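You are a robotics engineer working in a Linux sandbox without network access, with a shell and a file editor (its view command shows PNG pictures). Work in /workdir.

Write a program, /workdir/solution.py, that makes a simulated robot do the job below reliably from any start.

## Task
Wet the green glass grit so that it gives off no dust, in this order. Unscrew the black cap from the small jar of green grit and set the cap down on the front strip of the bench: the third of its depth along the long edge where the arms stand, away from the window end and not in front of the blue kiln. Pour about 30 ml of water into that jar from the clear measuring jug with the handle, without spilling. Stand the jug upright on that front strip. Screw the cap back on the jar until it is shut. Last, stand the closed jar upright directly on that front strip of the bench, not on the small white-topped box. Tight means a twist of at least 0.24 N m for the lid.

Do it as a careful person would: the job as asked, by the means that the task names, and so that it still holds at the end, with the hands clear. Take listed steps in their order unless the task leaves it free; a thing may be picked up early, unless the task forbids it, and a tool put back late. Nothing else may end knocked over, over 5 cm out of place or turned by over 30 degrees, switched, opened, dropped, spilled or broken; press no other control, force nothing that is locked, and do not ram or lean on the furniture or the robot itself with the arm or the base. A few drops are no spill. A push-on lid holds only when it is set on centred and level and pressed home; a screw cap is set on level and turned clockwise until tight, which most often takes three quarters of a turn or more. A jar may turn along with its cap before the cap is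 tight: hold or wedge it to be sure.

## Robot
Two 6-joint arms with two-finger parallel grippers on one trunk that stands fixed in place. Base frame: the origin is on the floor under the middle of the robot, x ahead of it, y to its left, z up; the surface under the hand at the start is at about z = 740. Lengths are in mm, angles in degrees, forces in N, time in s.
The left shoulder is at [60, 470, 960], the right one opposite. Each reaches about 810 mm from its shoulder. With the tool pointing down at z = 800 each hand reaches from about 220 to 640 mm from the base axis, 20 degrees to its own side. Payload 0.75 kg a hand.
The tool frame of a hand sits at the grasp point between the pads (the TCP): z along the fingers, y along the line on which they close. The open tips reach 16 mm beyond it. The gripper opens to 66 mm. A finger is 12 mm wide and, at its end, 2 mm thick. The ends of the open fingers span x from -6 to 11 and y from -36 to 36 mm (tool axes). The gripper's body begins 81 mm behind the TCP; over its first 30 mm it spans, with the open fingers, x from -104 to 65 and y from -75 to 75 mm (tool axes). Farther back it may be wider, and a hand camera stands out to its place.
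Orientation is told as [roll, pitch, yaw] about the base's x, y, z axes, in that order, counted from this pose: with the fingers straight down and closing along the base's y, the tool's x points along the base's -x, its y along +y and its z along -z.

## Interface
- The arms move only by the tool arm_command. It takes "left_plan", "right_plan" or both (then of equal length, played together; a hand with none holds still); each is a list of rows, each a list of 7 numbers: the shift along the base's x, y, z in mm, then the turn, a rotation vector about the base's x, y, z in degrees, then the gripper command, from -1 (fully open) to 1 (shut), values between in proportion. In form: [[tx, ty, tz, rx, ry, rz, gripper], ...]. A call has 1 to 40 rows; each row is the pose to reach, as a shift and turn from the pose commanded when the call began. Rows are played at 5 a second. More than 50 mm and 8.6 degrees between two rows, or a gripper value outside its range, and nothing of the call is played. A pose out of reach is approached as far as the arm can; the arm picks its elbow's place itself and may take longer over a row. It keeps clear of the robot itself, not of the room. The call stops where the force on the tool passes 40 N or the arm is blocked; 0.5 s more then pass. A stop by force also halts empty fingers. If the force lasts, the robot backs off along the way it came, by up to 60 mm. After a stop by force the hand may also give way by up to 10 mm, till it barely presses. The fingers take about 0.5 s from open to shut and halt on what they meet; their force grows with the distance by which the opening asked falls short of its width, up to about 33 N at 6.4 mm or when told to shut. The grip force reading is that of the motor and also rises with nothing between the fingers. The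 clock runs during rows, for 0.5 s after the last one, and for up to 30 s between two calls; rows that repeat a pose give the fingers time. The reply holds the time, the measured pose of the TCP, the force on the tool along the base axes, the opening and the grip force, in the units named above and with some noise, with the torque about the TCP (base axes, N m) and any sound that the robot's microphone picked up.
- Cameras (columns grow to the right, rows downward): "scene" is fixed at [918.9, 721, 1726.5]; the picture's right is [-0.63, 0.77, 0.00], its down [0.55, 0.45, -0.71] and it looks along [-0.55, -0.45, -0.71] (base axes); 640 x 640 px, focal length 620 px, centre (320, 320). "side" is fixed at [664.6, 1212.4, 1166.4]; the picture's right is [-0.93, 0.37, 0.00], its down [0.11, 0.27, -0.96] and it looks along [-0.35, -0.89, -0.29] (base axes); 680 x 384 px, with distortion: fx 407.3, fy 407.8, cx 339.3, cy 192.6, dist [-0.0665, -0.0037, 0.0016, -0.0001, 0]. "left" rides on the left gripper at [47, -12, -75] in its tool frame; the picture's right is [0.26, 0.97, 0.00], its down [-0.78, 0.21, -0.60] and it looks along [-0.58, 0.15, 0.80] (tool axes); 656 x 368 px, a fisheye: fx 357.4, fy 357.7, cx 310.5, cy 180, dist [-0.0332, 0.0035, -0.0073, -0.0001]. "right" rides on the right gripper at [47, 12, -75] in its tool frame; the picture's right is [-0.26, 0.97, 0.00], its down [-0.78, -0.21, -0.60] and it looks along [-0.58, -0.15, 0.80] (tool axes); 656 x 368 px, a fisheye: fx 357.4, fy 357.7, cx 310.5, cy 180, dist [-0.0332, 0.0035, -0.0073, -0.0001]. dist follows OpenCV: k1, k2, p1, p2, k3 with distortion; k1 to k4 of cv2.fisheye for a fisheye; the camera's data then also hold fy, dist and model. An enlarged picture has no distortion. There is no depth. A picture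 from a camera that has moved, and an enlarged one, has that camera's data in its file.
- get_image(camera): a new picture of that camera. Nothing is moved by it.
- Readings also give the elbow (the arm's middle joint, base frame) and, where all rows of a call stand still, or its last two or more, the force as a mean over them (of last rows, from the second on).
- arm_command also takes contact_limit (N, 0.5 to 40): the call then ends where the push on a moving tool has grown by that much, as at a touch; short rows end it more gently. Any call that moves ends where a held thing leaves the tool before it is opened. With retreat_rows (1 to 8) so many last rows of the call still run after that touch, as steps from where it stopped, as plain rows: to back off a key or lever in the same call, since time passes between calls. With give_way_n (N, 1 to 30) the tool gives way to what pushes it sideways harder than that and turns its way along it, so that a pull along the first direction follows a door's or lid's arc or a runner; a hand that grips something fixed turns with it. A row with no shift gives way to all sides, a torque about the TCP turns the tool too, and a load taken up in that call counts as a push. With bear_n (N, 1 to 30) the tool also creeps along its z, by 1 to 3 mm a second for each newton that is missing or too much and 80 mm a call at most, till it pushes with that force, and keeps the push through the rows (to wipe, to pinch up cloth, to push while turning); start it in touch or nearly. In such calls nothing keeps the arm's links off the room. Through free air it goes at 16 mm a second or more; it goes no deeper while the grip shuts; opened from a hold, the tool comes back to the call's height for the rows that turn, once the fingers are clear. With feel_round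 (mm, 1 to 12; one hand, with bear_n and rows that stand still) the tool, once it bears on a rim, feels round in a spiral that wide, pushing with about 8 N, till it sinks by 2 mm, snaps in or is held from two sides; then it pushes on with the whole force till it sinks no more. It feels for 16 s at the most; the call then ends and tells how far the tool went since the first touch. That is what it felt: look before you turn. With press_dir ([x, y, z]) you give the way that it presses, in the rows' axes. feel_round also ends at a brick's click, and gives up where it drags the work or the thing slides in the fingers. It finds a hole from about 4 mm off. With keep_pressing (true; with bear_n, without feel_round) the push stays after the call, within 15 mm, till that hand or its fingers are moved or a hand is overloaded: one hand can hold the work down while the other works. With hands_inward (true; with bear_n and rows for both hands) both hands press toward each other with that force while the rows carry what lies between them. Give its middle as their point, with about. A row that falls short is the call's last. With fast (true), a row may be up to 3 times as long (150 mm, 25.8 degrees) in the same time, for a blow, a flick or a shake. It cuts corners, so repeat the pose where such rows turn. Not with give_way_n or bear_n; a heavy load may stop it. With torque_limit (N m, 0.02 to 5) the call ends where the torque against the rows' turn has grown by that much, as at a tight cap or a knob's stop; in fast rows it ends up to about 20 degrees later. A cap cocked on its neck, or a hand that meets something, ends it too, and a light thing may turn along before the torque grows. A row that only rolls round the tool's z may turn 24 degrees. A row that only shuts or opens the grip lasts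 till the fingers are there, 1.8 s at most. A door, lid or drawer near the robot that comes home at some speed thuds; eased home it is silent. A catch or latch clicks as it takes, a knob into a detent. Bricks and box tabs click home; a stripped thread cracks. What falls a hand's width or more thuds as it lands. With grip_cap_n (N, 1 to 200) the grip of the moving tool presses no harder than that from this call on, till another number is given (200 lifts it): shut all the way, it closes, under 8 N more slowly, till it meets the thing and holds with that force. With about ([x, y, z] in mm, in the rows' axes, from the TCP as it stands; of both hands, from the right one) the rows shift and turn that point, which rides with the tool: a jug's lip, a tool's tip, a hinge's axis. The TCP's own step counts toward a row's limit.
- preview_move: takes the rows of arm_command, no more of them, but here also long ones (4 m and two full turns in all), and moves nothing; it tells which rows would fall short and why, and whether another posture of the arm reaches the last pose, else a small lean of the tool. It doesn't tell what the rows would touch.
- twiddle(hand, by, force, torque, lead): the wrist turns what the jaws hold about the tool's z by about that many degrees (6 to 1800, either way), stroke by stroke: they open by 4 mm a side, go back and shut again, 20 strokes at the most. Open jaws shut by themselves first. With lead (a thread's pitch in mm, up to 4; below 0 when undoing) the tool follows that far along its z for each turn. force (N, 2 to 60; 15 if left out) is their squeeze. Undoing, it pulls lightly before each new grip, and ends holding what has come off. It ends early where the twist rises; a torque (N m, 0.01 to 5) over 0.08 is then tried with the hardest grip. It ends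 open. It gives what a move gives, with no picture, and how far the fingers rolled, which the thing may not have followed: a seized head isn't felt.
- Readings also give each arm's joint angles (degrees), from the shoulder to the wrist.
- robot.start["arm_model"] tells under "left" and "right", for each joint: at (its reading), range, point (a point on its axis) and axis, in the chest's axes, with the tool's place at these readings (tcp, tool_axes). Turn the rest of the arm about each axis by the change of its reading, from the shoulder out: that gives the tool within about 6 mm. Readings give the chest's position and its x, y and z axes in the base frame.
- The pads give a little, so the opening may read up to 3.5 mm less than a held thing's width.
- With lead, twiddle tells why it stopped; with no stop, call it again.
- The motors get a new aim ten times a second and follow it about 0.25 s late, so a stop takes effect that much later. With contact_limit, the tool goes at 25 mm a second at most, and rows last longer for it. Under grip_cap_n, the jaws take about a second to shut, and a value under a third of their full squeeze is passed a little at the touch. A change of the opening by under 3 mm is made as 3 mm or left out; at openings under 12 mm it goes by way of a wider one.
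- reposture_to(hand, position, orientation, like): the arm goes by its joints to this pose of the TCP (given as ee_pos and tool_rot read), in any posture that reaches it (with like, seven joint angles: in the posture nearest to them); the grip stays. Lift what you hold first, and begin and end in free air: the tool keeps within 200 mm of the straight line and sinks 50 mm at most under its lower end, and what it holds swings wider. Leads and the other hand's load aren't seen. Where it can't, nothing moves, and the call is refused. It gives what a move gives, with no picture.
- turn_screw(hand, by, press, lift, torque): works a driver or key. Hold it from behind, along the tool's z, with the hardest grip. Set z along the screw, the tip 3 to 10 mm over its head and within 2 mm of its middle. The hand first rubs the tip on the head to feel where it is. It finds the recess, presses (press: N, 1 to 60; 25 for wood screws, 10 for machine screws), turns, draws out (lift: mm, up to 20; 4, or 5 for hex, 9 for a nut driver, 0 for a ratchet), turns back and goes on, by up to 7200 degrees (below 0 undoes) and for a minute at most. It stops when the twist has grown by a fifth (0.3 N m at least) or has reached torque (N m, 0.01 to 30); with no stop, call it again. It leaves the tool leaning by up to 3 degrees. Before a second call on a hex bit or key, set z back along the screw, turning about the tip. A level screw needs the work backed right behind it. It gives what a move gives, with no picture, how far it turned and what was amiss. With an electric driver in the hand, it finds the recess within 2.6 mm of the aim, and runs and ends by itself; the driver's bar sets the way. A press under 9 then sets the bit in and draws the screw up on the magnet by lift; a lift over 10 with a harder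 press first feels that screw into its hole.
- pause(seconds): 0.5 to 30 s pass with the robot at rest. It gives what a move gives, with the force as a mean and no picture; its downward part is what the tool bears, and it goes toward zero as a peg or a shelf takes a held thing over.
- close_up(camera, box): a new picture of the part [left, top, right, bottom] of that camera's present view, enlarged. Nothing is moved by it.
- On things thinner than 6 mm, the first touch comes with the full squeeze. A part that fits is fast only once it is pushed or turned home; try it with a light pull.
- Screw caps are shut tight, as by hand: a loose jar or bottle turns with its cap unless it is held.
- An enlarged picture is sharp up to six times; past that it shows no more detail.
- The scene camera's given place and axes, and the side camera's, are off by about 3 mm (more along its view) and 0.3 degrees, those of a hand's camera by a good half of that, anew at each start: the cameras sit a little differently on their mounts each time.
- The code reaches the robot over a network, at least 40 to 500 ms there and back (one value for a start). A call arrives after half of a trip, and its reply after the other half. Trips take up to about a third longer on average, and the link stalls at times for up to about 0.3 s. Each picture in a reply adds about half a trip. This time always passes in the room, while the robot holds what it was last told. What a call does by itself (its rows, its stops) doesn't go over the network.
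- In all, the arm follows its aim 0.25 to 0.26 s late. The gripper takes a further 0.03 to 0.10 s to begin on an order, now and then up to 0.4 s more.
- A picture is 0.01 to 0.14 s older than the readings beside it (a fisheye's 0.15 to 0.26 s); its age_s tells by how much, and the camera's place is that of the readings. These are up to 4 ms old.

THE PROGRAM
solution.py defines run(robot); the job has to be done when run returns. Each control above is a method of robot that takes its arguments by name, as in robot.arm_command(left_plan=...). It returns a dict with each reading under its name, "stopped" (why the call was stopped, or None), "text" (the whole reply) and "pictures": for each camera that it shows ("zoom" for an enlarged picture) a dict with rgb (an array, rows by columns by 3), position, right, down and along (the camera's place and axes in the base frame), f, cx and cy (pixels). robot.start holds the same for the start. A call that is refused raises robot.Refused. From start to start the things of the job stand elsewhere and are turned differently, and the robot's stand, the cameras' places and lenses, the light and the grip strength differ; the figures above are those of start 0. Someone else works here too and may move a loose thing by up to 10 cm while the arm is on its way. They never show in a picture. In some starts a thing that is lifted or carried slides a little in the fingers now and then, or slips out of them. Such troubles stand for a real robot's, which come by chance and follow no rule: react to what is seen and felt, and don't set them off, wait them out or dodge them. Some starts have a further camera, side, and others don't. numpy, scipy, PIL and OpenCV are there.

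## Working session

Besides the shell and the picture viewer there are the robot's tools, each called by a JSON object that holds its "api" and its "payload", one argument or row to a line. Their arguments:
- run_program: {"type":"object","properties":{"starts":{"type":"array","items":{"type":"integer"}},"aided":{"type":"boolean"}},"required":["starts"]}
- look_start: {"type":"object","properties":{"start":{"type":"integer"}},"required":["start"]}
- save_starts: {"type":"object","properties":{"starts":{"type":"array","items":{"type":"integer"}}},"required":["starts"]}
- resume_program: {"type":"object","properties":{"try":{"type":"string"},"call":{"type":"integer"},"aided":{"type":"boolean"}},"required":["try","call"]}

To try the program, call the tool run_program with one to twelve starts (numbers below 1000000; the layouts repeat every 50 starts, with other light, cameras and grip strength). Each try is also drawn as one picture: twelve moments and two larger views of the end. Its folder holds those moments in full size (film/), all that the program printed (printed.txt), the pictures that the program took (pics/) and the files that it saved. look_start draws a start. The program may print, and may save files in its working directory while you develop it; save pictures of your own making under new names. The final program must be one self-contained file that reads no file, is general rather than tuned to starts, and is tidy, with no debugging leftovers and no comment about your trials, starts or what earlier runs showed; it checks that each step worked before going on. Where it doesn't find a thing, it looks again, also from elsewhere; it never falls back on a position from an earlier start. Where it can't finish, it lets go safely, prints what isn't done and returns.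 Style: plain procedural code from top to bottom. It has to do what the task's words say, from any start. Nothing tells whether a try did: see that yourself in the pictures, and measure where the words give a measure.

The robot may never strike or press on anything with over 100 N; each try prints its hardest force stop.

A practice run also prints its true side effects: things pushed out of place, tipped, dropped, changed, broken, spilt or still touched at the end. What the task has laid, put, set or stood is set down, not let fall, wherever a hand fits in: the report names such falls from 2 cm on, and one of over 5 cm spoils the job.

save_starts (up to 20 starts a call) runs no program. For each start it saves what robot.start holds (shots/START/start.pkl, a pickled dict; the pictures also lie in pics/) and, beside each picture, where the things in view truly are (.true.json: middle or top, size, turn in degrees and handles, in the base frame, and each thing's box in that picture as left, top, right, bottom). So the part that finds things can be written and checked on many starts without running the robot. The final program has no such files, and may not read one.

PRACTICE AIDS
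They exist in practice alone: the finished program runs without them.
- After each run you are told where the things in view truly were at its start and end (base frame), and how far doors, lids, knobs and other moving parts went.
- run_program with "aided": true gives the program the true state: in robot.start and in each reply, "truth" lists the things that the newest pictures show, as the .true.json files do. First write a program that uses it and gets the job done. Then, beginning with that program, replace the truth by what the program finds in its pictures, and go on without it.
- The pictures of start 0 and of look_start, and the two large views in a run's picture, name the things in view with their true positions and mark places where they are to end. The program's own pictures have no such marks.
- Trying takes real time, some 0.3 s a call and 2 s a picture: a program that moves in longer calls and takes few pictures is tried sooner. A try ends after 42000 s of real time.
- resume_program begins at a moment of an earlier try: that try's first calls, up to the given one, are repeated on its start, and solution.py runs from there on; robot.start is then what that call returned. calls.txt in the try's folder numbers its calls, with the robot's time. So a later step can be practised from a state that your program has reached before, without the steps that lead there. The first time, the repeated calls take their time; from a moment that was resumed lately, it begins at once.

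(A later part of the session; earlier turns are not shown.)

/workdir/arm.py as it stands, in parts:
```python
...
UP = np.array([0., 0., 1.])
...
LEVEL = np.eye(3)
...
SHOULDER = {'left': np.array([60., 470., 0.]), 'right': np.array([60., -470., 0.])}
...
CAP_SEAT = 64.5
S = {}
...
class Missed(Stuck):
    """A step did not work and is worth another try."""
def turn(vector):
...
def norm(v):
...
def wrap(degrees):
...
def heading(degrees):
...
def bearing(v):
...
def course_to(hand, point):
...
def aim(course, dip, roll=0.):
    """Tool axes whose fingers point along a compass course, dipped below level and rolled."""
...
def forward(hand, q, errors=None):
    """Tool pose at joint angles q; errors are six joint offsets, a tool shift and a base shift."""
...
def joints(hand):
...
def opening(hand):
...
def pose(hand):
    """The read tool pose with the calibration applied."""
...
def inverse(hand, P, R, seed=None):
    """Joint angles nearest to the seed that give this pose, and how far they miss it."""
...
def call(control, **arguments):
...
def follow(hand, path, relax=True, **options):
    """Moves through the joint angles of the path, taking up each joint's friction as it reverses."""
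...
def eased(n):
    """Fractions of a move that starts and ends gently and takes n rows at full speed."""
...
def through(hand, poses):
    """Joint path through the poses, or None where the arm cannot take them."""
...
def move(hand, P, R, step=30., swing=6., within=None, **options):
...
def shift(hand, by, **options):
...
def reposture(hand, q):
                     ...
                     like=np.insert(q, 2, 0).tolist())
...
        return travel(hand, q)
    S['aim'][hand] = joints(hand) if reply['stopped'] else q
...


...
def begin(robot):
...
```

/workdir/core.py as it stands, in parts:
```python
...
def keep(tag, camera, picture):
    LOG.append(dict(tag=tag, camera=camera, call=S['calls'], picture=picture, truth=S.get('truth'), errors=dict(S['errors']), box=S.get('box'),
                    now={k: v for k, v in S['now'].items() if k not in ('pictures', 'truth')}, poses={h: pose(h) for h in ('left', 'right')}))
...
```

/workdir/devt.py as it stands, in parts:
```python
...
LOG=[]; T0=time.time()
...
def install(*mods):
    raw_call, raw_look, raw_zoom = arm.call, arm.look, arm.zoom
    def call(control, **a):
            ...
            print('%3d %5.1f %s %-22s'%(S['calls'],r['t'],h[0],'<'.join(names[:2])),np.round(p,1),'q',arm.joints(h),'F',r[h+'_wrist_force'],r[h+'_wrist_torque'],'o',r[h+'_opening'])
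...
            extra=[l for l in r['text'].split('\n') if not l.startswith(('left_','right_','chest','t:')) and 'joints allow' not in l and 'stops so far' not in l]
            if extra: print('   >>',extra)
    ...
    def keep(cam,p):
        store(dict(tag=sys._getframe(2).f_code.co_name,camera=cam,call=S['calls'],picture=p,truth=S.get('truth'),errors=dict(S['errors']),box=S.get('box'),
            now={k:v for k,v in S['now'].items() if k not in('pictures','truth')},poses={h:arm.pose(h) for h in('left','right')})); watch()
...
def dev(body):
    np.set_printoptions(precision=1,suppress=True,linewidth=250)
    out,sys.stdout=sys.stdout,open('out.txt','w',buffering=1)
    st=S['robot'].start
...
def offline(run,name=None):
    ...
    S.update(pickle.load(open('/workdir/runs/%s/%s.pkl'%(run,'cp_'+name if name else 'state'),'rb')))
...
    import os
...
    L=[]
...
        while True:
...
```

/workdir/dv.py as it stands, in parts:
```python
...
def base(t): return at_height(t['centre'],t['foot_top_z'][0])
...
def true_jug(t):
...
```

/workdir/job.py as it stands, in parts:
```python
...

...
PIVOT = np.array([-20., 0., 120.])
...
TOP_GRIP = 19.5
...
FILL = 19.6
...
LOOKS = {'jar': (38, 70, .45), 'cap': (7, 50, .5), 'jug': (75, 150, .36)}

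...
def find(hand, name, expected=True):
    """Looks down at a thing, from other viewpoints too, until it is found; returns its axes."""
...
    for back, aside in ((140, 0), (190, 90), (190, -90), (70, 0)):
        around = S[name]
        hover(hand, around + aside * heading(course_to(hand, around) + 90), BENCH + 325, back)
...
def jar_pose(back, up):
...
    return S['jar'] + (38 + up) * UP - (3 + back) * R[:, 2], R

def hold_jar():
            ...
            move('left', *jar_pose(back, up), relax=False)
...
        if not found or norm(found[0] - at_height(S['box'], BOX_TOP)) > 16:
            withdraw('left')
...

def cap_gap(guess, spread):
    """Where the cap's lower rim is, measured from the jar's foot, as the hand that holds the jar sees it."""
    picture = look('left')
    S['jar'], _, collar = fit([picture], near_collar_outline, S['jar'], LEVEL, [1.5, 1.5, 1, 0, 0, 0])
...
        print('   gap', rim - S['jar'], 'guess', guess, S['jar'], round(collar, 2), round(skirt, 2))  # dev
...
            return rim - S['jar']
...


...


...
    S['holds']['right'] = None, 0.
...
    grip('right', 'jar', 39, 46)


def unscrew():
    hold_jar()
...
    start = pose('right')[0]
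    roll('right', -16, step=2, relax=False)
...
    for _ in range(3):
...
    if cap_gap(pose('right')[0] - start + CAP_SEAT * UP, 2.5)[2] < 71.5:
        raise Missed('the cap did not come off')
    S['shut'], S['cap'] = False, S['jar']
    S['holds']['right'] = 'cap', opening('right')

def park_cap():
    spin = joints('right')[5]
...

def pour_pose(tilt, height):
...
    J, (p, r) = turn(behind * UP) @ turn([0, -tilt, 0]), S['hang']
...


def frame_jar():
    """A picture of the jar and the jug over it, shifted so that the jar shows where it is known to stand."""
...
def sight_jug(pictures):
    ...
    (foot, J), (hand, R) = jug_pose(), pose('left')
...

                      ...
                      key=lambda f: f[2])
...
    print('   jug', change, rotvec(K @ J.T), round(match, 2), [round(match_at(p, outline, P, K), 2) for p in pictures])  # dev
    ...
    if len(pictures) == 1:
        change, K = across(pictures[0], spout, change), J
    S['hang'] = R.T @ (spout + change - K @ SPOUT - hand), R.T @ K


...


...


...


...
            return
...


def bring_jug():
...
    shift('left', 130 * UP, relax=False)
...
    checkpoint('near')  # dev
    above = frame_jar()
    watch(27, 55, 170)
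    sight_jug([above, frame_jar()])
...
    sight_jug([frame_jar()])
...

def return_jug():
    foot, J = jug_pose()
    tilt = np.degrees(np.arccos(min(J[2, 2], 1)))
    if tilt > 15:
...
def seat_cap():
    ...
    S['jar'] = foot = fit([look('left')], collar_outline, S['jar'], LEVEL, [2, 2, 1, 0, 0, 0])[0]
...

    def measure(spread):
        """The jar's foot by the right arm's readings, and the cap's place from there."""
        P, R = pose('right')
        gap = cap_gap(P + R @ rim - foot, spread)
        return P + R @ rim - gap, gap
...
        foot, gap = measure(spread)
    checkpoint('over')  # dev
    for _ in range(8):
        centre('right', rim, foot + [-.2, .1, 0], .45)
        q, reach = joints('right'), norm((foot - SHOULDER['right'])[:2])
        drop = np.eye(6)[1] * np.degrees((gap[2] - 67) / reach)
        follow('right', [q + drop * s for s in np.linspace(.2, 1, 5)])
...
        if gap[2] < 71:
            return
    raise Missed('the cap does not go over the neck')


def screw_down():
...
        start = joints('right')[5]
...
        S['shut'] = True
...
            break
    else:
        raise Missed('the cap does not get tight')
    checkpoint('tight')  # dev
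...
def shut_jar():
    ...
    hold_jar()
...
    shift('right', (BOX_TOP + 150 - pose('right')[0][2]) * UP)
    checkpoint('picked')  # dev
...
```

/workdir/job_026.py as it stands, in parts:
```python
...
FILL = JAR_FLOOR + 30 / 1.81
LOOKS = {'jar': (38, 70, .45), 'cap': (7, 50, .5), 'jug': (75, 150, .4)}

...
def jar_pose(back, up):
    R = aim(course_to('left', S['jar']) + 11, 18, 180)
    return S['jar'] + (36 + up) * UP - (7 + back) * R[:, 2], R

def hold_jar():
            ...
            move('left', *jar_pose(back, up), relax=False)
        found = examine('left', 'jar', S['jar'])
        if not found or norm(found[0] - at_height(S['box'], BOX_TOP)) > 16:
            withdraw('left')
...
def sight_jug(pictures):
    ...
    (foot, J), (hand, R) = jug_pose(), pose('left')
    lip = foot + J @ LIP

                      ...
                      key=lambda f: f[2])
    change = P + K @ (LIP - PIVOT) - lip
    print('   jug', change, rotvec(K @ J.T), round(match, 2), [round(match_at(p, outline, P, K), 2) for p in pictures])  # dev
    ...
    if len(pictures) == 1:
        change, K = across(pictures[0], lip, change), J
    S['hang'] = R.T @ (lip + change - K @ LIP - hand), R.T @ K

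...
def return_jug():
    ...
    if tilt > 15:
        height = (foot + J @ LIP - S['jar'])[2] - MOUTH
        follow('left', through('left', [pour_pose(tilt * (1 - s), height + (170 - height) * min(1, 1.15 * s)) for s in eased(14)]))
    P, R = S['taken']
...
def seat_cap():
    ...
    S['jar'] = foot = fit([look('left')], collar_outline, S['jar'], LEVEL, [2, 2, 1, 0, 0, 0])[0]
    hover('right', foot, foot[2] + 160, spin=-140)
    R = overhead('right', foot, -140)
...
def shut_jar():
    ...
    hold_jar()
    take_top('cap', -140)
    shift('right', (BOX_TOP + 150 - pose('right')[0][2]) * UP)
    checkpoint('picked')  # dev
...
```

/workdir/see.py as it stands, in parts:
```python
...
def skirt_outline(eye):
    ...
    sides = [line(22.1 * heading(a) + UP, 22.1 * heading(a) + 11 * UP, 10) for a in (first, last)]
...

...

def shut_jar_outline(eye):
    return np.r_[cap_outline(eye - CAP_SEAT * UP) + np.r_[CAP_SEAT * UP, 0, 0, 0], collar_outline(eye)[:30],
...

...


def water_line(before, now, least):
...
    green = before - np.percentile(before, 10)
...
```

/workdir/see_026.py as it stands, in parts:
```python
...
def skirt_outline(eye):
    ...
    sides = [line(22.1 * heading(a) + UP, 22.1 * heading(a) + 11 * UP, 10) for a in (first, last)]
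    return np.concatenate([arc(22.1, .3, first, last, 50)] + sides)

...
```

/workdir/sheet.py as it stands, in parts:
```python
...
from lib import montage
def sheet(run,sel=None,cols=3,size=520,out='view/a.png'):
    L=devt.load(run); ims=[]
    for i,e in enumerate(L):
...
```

```bash
cd /workdir && cp job.py job_026.py && cp see.py see_026.py && python - <<'E'
import re
s=open('see.py').read()
s=s.replace("return np.concatenate([arc(22.1, .3, first, last, 50)] + sides)","return np.concatenate([arc(22.1, .3, first, last, 50), arc(21.9, 12.3, first, last, 16)] + sides)")
s=s[:s.index("def water_line")]+'''def register(before, now):
    """The second image shifted onto the first, and how alike they are."""
    scores = cv2.matchTemplate(now, before[8:-8, 8:-8], cv2.TM_CCOEFF_NORMED)
    _, alike, _, peak = cv2.minMaxLoc(cv2.resize(scores, None, fx=5, fy=5, interpolation=cv2.INTER_CUBIC))
    u, v = 8 - (np.array(peak) - 2) / 5
    return cv2.warpAffine(now, np.float32([[1, 0, u], [0, 1, v]]), now.shape[::-1], borderMode=cv2.BORDER_REPLICATE), alike


def water_line(before, now, least):
    """The height of the water's edge: the grit pales under water, and most of all along that edge."""
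    green = before - np.percentile(before, 10)
    weight = np.clip(green, 0, .5) ** 2
    paled = (np.clip((before - now) / np.maximum(green, .15), -.1, .7) * weight).sum(1) / (weight.sum(1) + 2)
    score = paled + .03 * np.cumsum((np.clip(paled, 0, .28) - .16) * (WALL > least))
    return max(WALL[score.argmax()], least) if paled[score.argmax()] > .25 else least
'''
open('see.py','w').write(s)

s=open('job.py').read()
def between(s,a,b,new): i=s.index(a); j=s.index(b,i); return s[:i]+new+s[j:]
s=between(s,"LIP = ","LOOKS",'''SPOUT = np.array([-68., 0., 132.5])
PIVOT = np.array([-20., 0., 120.])
MOUTH = 74.5
TOP_GRIP = 19.5
STROKE = 90.
JAR_FLOOR = 2.4
FILL = 19.6
V = dict(back=18, gap=1.5, step=.5, steps=6, rows=3)  # dev
''')
s=s.replace("'jug': (75, 150, .4)}","'jug': (75, 150, .36)}").replace("(38, 70, .45)","(38, 70, .45)")
s=s.replace('''    for back, aside in ((140, 0), (190, 90), (190, -90), (70, 0)):
        around''','''    gape(hand, 66)
    for back, aside in ((140, 0), (190, 90), (190, -90), (70, 0)):
        around''')
s=s.replace('''    R = aim(course_to('left', S['jar']) + 11, 18, 180)
    return S['jar'] + (36 + up) * UP - (7 + back) * R[:, 2], R''','''    R = aim(course_to('left', S['jar']) + 11, 20, 180)
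    return S['jar'] + (38 + up) * UP - (3 + back) * R[:, 2], R''')
s=s.replace("found = examine('left', 'jar', S['jar'])\n","found = examine('left', 'jar', S['jar'], leeway=.08 * (up < 100))\n")
s=between(s,"def cap_gap","def park_cap",'''def cap_gap(guess, spread):
    """Where the cap's lower rim is, measured from the jar's foot, as the hand that holds the jar sees it."""
    picture = look('left')
    S['jar'], _, collar = fit([picture], near_collar_outline, S['jar'], LEVEL, [1.5, 1.5, 1, 0, 0, 0])
    for widen in (1, 2):
        rim, _, skirt = fit([picture], skirt_outline, S['jar'] + guess, LEVEL, widen * np.array([spread, spread, 1.2, 0, 0, 0]))
        print('   gap', rim - S['jar'], 'guess', guess, S['jar'], round(collar, 2), round(skirt, 2))  # dev
        if min(collar, skirt) > .36:
            return rim - S['jar']
    raise Missed('the cap cannot be made out on the jar')


def clear_spin():
    """The right hand's spin from which a clockwise stroke keeps its fingers off the left hand's camera."""
    passing = course_to('right', S['jar']) + 90 - bearing(-pose('left')[1][:, 2])
    return wrap(2 * passing) / 2 - 90 - STROKE / 2


def regrip(angle):
    """Lets go of the cap on the jar, turns the wrist and grips the cap again."""
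    S['holds']['right'] = None, 0.
    fingers('right', 51)
    roll('right', angle)
    grip('right', 'jar', 39, 46)


def unscrew():
    hold_jar()
    cap_gap(CAP_SEAT * UP, 1)  # dev
    take_top('jar', clear_spin() + STROKE)
    start = pose('right')[0]
    roll('right', -16, step=2, relax=False)
    roll('right', 16 - STROKE, rise=1)
    for _ in range(3):
        regrip(STROKE)
        roll('right', -STROKE, rise=1)
    shift('right', 11 * UP, step=4)
    if cap_gap(pose('right')[0] - start + CAP_SEAT * UP, 2.5)[2] < 71.5:
        raise Missed('the cap did not come off')
    S['shut'], S['cap'] = False, S['jar']
    S['holds']['right'] = 'cap', opening('right')


''')
s=between(s,"def pour_pose","def frame_jar",'''def pour_pose(tilt, height):
    """The left hand's pose that tips the jug by this much with its spout so high over the jar's rim."""
    behind = course_to('left', S['jar']) + 112
    J, (p, r) = turn(behind * UP) @ turn([0, -tilt, 0]), S['hang']
    return S['jar'] + (MOUTH + height) * UP + V['back'] * heading(behind) - J @ SPOUT - J @ r.T @ p, J @ r.T


''')
s=s.replace("lip = foot + J @ LIP","spout = foot + J @ SPOUT").replace("change = P + K @ (LIP - PIVOT) - lip","change = P + K @ (SPOUT - PIVOT) - spout")
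s=s.replace("across(pictures[0], lip, change)","across(pictures[0], spout, change)").replace("R.T @ (lip + change - K @ LIP - hand)","R.T @ (spout + change - K @ SPOUT - hand)")
s=between(s,"def tip(","def return_jug",'''def spout_place(q):
    """Where the spout is at these joint angles, and how far the jug is tipped."""
    (P, R), (p, r) = forward('left', q, S['errors']['left']), S['hang']
    return np.r_[P + R @ (p + r @ SPOUT), np.degrees(np.arccos((R @ r)[2, 2]))]


def tipped(q, by, free=(3, 4, 5)):
    """Joint angles that change the spout's place and tilt by so much, with the wrist alone unless others are free."""
    goal, free = spout_place(q) + by, np.eye(6)[list(free)]
    return q + least_squares(lambda x: np.r_[(spout_place(q + x @ free) - goal) * [1, 1, 2, 10], .05 * x], 0 * free[:, 0]).x @ free


def tip(degrees, rows=3):
    """Tips the jug about its spout, smoothly, so that the water does not slosh."""
    q = joints('left')
    follow('left', list(np.linspace(q, tipped(q, [0, 0, 0, degrees]), rows + 1)[1:]), relax=False)


def aim_spout(height):
    """Brings the spout to this height over the jar's near rim, without the shoulder, which has the most friction."""
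    for _ in range(5):
        (P, R), (foot, J), (p, r), q = pour_pose(70, height), jug_pose(), S['hang'], joints('left')
        miss = P + R @ (p + r @ SPOUT) - foot - J @ SPOUT
        print('   spout miss', miss)  # dev
        if norm(miss * [1, 1, 2]) < 1.8:
            return
        follow('left', list(np.linspace(q, tipped(q, np.r_[miss, 0], (0, 2, 3, 4, 5)), 3)[1:]))


def bring_jug():
    """Brings the jug's spout over the jar's mouth, sighting it from above and from the side."""
    shift('left', 130 * UP, relax=False)
    travel('left', inverse('left', *pour_pose(0, 160), np.array([48, 35, 85, 5, -25, 0.]))[0], step=30)
    follow('left', through('left', [pour_pose(50 * s, 160 - 130 * s) for s in eased(12)]))
    checkpoint('near')  # dev
    above = frame_jar()
    watch(27, 55, 170)
    sight_jug([above, frame_jar()])
    pouring = inverse('left', *pour_pose(70, 7))[0]
    move('left', *forward('left', tipped(pouring, [0, 0, 0, -13]), S['errors']['left']), step=5, swing=2)
    sight_jug([frame_jar()])
    aim_spout(V['gap'])


def pour():
    """Tips the jug little by little and watches the water rise in the jar until it holds 30 ml."""
    picture, width, least = zoom('right', S['jar'] + 42 * UP, 60), opening('left'), S['level']
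    foot = fit([picture], open_jar_outline, S['jar'], LEVEL, [1.5, 1.5, 1.5, 0, 0, 0])[0]
    foot = S['jar'] + across(picture, foot, foot - S['jar'])
    before = greenness(picture, foot)

    def gauge():
        now, alike = register(before, greenness(zoom('right', S['jar'] + 42 * UP, 60), foot))
        S['level'] = water_line(before, now, least)
        print('   tilt', round(spout_place(joints('left'))[3], 2), 'spout', jug_pose()[0] + jug_pose()[1] @ SPOUT - S['jar'], 'level', round(S['level'], 1), round(alike, 2), 't', S['now']['t'])  # dev
        if abs(opening('left') - width) > 1:
            raise Missed('the jug has shifted in the fingers')
    while S['level'] < least + .3 and spout_place(joints('left'))[3] < 82:
        tip(*((2, 5) if spout_place(joints('left'))[3] < 62 else (1, 3)))
        gauge()
    for _ in range(V['steps']):
        tip(V['step'], V['rows'])
        gauge()
    for _ in range(2):
        call('pause', seconds=.7)
        gauge()
    tip(-4)
    gauge()
    call('pause', seconds=1)
    gauge()


''')
s=s.replace("height = (foot + J @ LIP - S['jar'])[2] - MOUTH\n        follow('left', through('left', [pour_pose(tilt * (1 - s), height + (170 - height) * min(1, 1.15 * s)) for s in eased(14)]))",
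"""tip(50 - tilt, 8) if tilt > 55 else None
        move('left', *pour_pose(45, 35), step=8, swing=4, relax=False)
        follow('left', through('left', [pour_pose(45 * (1 - s), 35 + 125 * s) for s in eased(10)]))""")
s=s.replace("""        tip(50 - tilt, 8) if tilt > 55 else None
        move""","""        shift('left', 15 * UP, step=5, relax=False)
        move""")
s=between(s,"    hover('right', foot, foot[2] + 160, spin=-140)","def shut_jar",'''    hover('right', foot, foot[2] + 160, spin=clear_spin())
    R = overhead('right', foot, clear_spin())

    def measure(spread):
        """The jar's foot by the right arm's readings, and the cap's place from there."""
        P, R = pose('right')
        gap = cap_gap(P + R @ rim - foot, spread)
        return P + R @ rim - gap, gap
    move('right', foot + 100 * UP - R @ rim, R, step=15, relax=False)
    for height, spread in ((81, 3.5), (77, 1.5)):
        move('right', foot + height * UP - R @ rim, R, step=4)
        foot, gap = measure(spread)
    checkpoint('over')  # dev
    for _ in range(8):
        centre('right', rim, foot + [-.2, .1, 0], .45)
        q, reach = joints('right'), norm((foot - SHOULDER['right'])[:2])
        drop = np.eye(6)[1] * np.degrees((gap[2] - 67) / reach)
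        follow('right', [q + drop * s for s in np.linspace(.2, 1, 5)])
        foot, gap = measure(1.2)
        if gap[2] < 71:
            return
    raise Missed('the cap does not go over the neck')


def screw_down():
    """Turns the seated cap stroke by stroke until it resists, and does so again when gripped afresh."""
    resisted = 0
    for _ in range(9):
        start = joints('right')[5]
        resisted = resisted + 1 if roll('right', STROKE, rise=-1, step=4, torque_limit=.3) else 0
        cap_gap(66 * UP, 1)  # dev
        if not S['shut'] and cap_gap(67 * UP, 1.2)[2] > 70.5:
            raise Missed('the cap does not take the thread')
        S['shut'] = True
        regrip(start - joints('right')[5])
        if resisted == 2:
            break
    else:
        raise Missed('the cap does not get tight')
    checkpoint('tight')  # dev
    if cap_gap(CAP_SEAT * UP, 1)[2] > CAP_SEAT + 2.3:
        raise Missed('the cap jams before it is down')


''')
s=s.replace("    take_top('cap', -140)\n","    take_top('cap', clear_spin())\n")
s=s.replace('''        return_jug()
    withdraw('left')
''','''        return_jug()
    withdraw('left')
    for hand, side in (('right', -1), ('left', 1)):
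        hover(hand, np.array([330., 330. * side, 0]), 1050)
''')
open('job.py','w').write(s)

s=open('arm.py').read()
s=s.replace("""    except S['robot'].Refused:
        return travel""","""    except S['robot'].Refused as refusal:
        print('   REFUSED', refusal, q - joints(hand))  # dev
        return travel""")
open('arm.py','w').write(s)

s=open('devt.py').read()
s=s.replace("""        LOG.append(dict(tag""","""        store(dict(tag""").replace("def install(","def store(e):\n    with open('log.stream','ab') as f: pickle.dump(e,f)\ndef install(")
s=s.replace("    pickle.dump(LOG,open('log.pkl','wb'))\n","")
s=s.replace("    return pickle.load(open('/workdir/runs/%s/log.pkl'%run,'rb'))","""    return load(run)
def load(run):
    import os
    d='/workdir/runs/%s/'%run
    if os.path.exists(d+'log.pkl'): return pickle.load(open(d+'log.pkl','rb'))
    L=[]
    with open(d+'log.stream','rb') as f:
        while True:
            try: L.append(pickle.load(f))
            except Exception: return L""")
s=s.replace("""            extra=[l for""","""            if h=='right' and S['holds']['left'][0]=='jar': print('          left',np.round(arm.pose('left')[0],1),r['left_wrist_force'],r['left_opening'])
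            extra=[l for""")
s=s.replace("sys.stdout,open('out.txt','w')","sys.stdout,open('out.txt','w',buffering=1)")
open('devt.py','w').write(s)
s=open('dv.py').read().replace("def runlog(run): return pickle.load(open('runs/%s/log.pkl'%run,'rb'))","runlog=devt.load"); open('dv.py','w').write(s)
s=open('sheet.py').read().replace("L=pickle.load(open(f'runs/{run}/log.pkl','rb'))","L=devt.load(run)").replace("import sys,pickle,cv2","import sys,pickle,cv2,devt"); open('sheet.py','w').write(s)
E
cat > solution.py <<'E'
import sys,os,re; sys.path.insert(0,'/workdir')
import numpy as np, arm, see, job, devt
from arm import S, UP
VAR={3:{},5:dict(steps=8),6:dict(back=21),8:dict(back=15,steps=5),9:dict(step=1.,steps=3),10:dict(step=1.,steps=4,back=21)}
def after():
    job.return_jug(); job.watch(66,185,165)
    job.zoom('right',S['jar'],110); job.zoom('scene',S['jar'],110)
    job.find('left','jug')
    job.zoom('right', S['jug'] + 25 * UP, 75), job.zoom('scene', S['jug'] + 25 * UP, 75)
def clear():
    job.rise('right'); job.watch(66,185,165); job.sight_box('right')
def run(robot):
    m=re.search(r'start(\d+)',os.getcwd()); n=int(m.group(1)) if m else -1
    print(os.getcwd())
    steps=job.STEPS[:4]+[(after,'after')]
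    if n in VAR: job.V.update(VAR[n])
    else: steps=job.STEPS[:3]+[(clear,'clear')]+job.STEPS[5:]
    arm.begin(robot); devt.install(see,job); devt.dev(lambda: job.work(steps))
E
cat > t26.py <<'E'
from dv import *
import job,t22
for run in ('026_start2','026_start4'):
    U,idx=t22.series(run); G=[u@np.float32([-1,2,-1]) for u in U]
    print([round(water_line(G[0],register(G[0],g)[0],2.4),1) for g in G])
devt.offline('026_start4','near')
q=inverse('left',*job.pour_pose(70,7))[0]; print(q,job.spout_place(q)-np.r_[S['jar'],0]); q2=job.tipped(q,[0,0,0,-13]); print(q2,job.spout_place(q2)-np.r_[S['jar'],0]); print(job.tipped(q2,[1,2,-5,0],(0,2,3,4,5))-q2)
devt.offline('026_start4','over'); print(job.clear_spin())
E
python t26.py; sed -n '/^def return_jug/,/^def wet/p' job.py; grep -n "LIP" job.py; free -m; df -h /workdir | tail -1
```

```text
[2.4, 2.4, 2.4, 2.4, 2.4, 2.4, 2.4, 2.4, 2.4, 2.4, 2.4, 2.4, 2.4, np.float64(3.2), np.float64(4.6), np.float64(10.0), np.float64(13.8), np.float64(15.8), np.float64(16.6), np.float64(18.0), np.float64(20.0)]
[2.4, 2.4, 2.4, 2.4, 2.4, 2.4, 2.4, 2.4, 2.4, 2.4, np.float64(3.4), np.float64(3.2), np.float64(3.4), np.float64(6.0), np.float64(12.4), np.float64(16.2), np.float64(17.4), np.float64(17.4), np.float64(17.4), np.float64(18.6), np.float64(19.8)]
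[  60.9   48.    57.3   61.9  -27.8 -126.9] [11.5 13.9 81.5 70. ]
[  60.9   48.    57.3   81.7  -33.8 -130.2] [11.5 13.9 81.5 57. ]
[ 0.1  0.   1.1 -1.5 -0.9  2. ]
-137.7062924925288
def return_jug():
    foot, J = jug_pose()
    tilt = np.degrees(np.arccos(min(J[2, 2], 1)))
    if tilt > 15:
        shift('left', 15 * UP, step=5, relax=False)
        move('left', *pour_pose(45, 35), step=8, swing=4, relax=False)
        follow('left', through('left', [pour_pose(45 * (1 - s), 35 + 125 * s) for s in eased(10)]))
    P, R = S['taken']
    R = turn(2.5 * R[:, 2]) @ R
    if pose('left')[0][2] > P[2] + 80:
        travel('left', inverse('left', P + 130 * UP, R, np.array([30, 5, 140, 5, -55, 0.]))[0], step=30)
    set_down('left', P, R)


def wet_grit():
               total        used        free      shared  buff/cache   available
Mem:            3984         491        1717          13        1997        3492
Swap:              0           0           0
/dev/vda        252G  5.2G   76G   7% /
```

```bash
cd /workdir && python - <<'E'
s=open('job.py').read()
s=s.replace("""    foot, J = jug_pose()
    tilt = np.degrees(np.arccos(min(J[2, 2], 1)))
    if tilt > 15:
        shift(""","""    tilt = spout_place(joints('left'))[3]
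    if tilt > 60:
        tip(57 - tilt, 7)
    if tilt > 15:
        shift(""")
s=s.replace("np.degrees(np.arccos((R @ r)[2, 2]))]","np.degrees(np.arccos(min((R @ r)[2, 2], 1)))]")
open('job.py','w').write(s)
E
python -c "import job"
```

```text
(no output)
```

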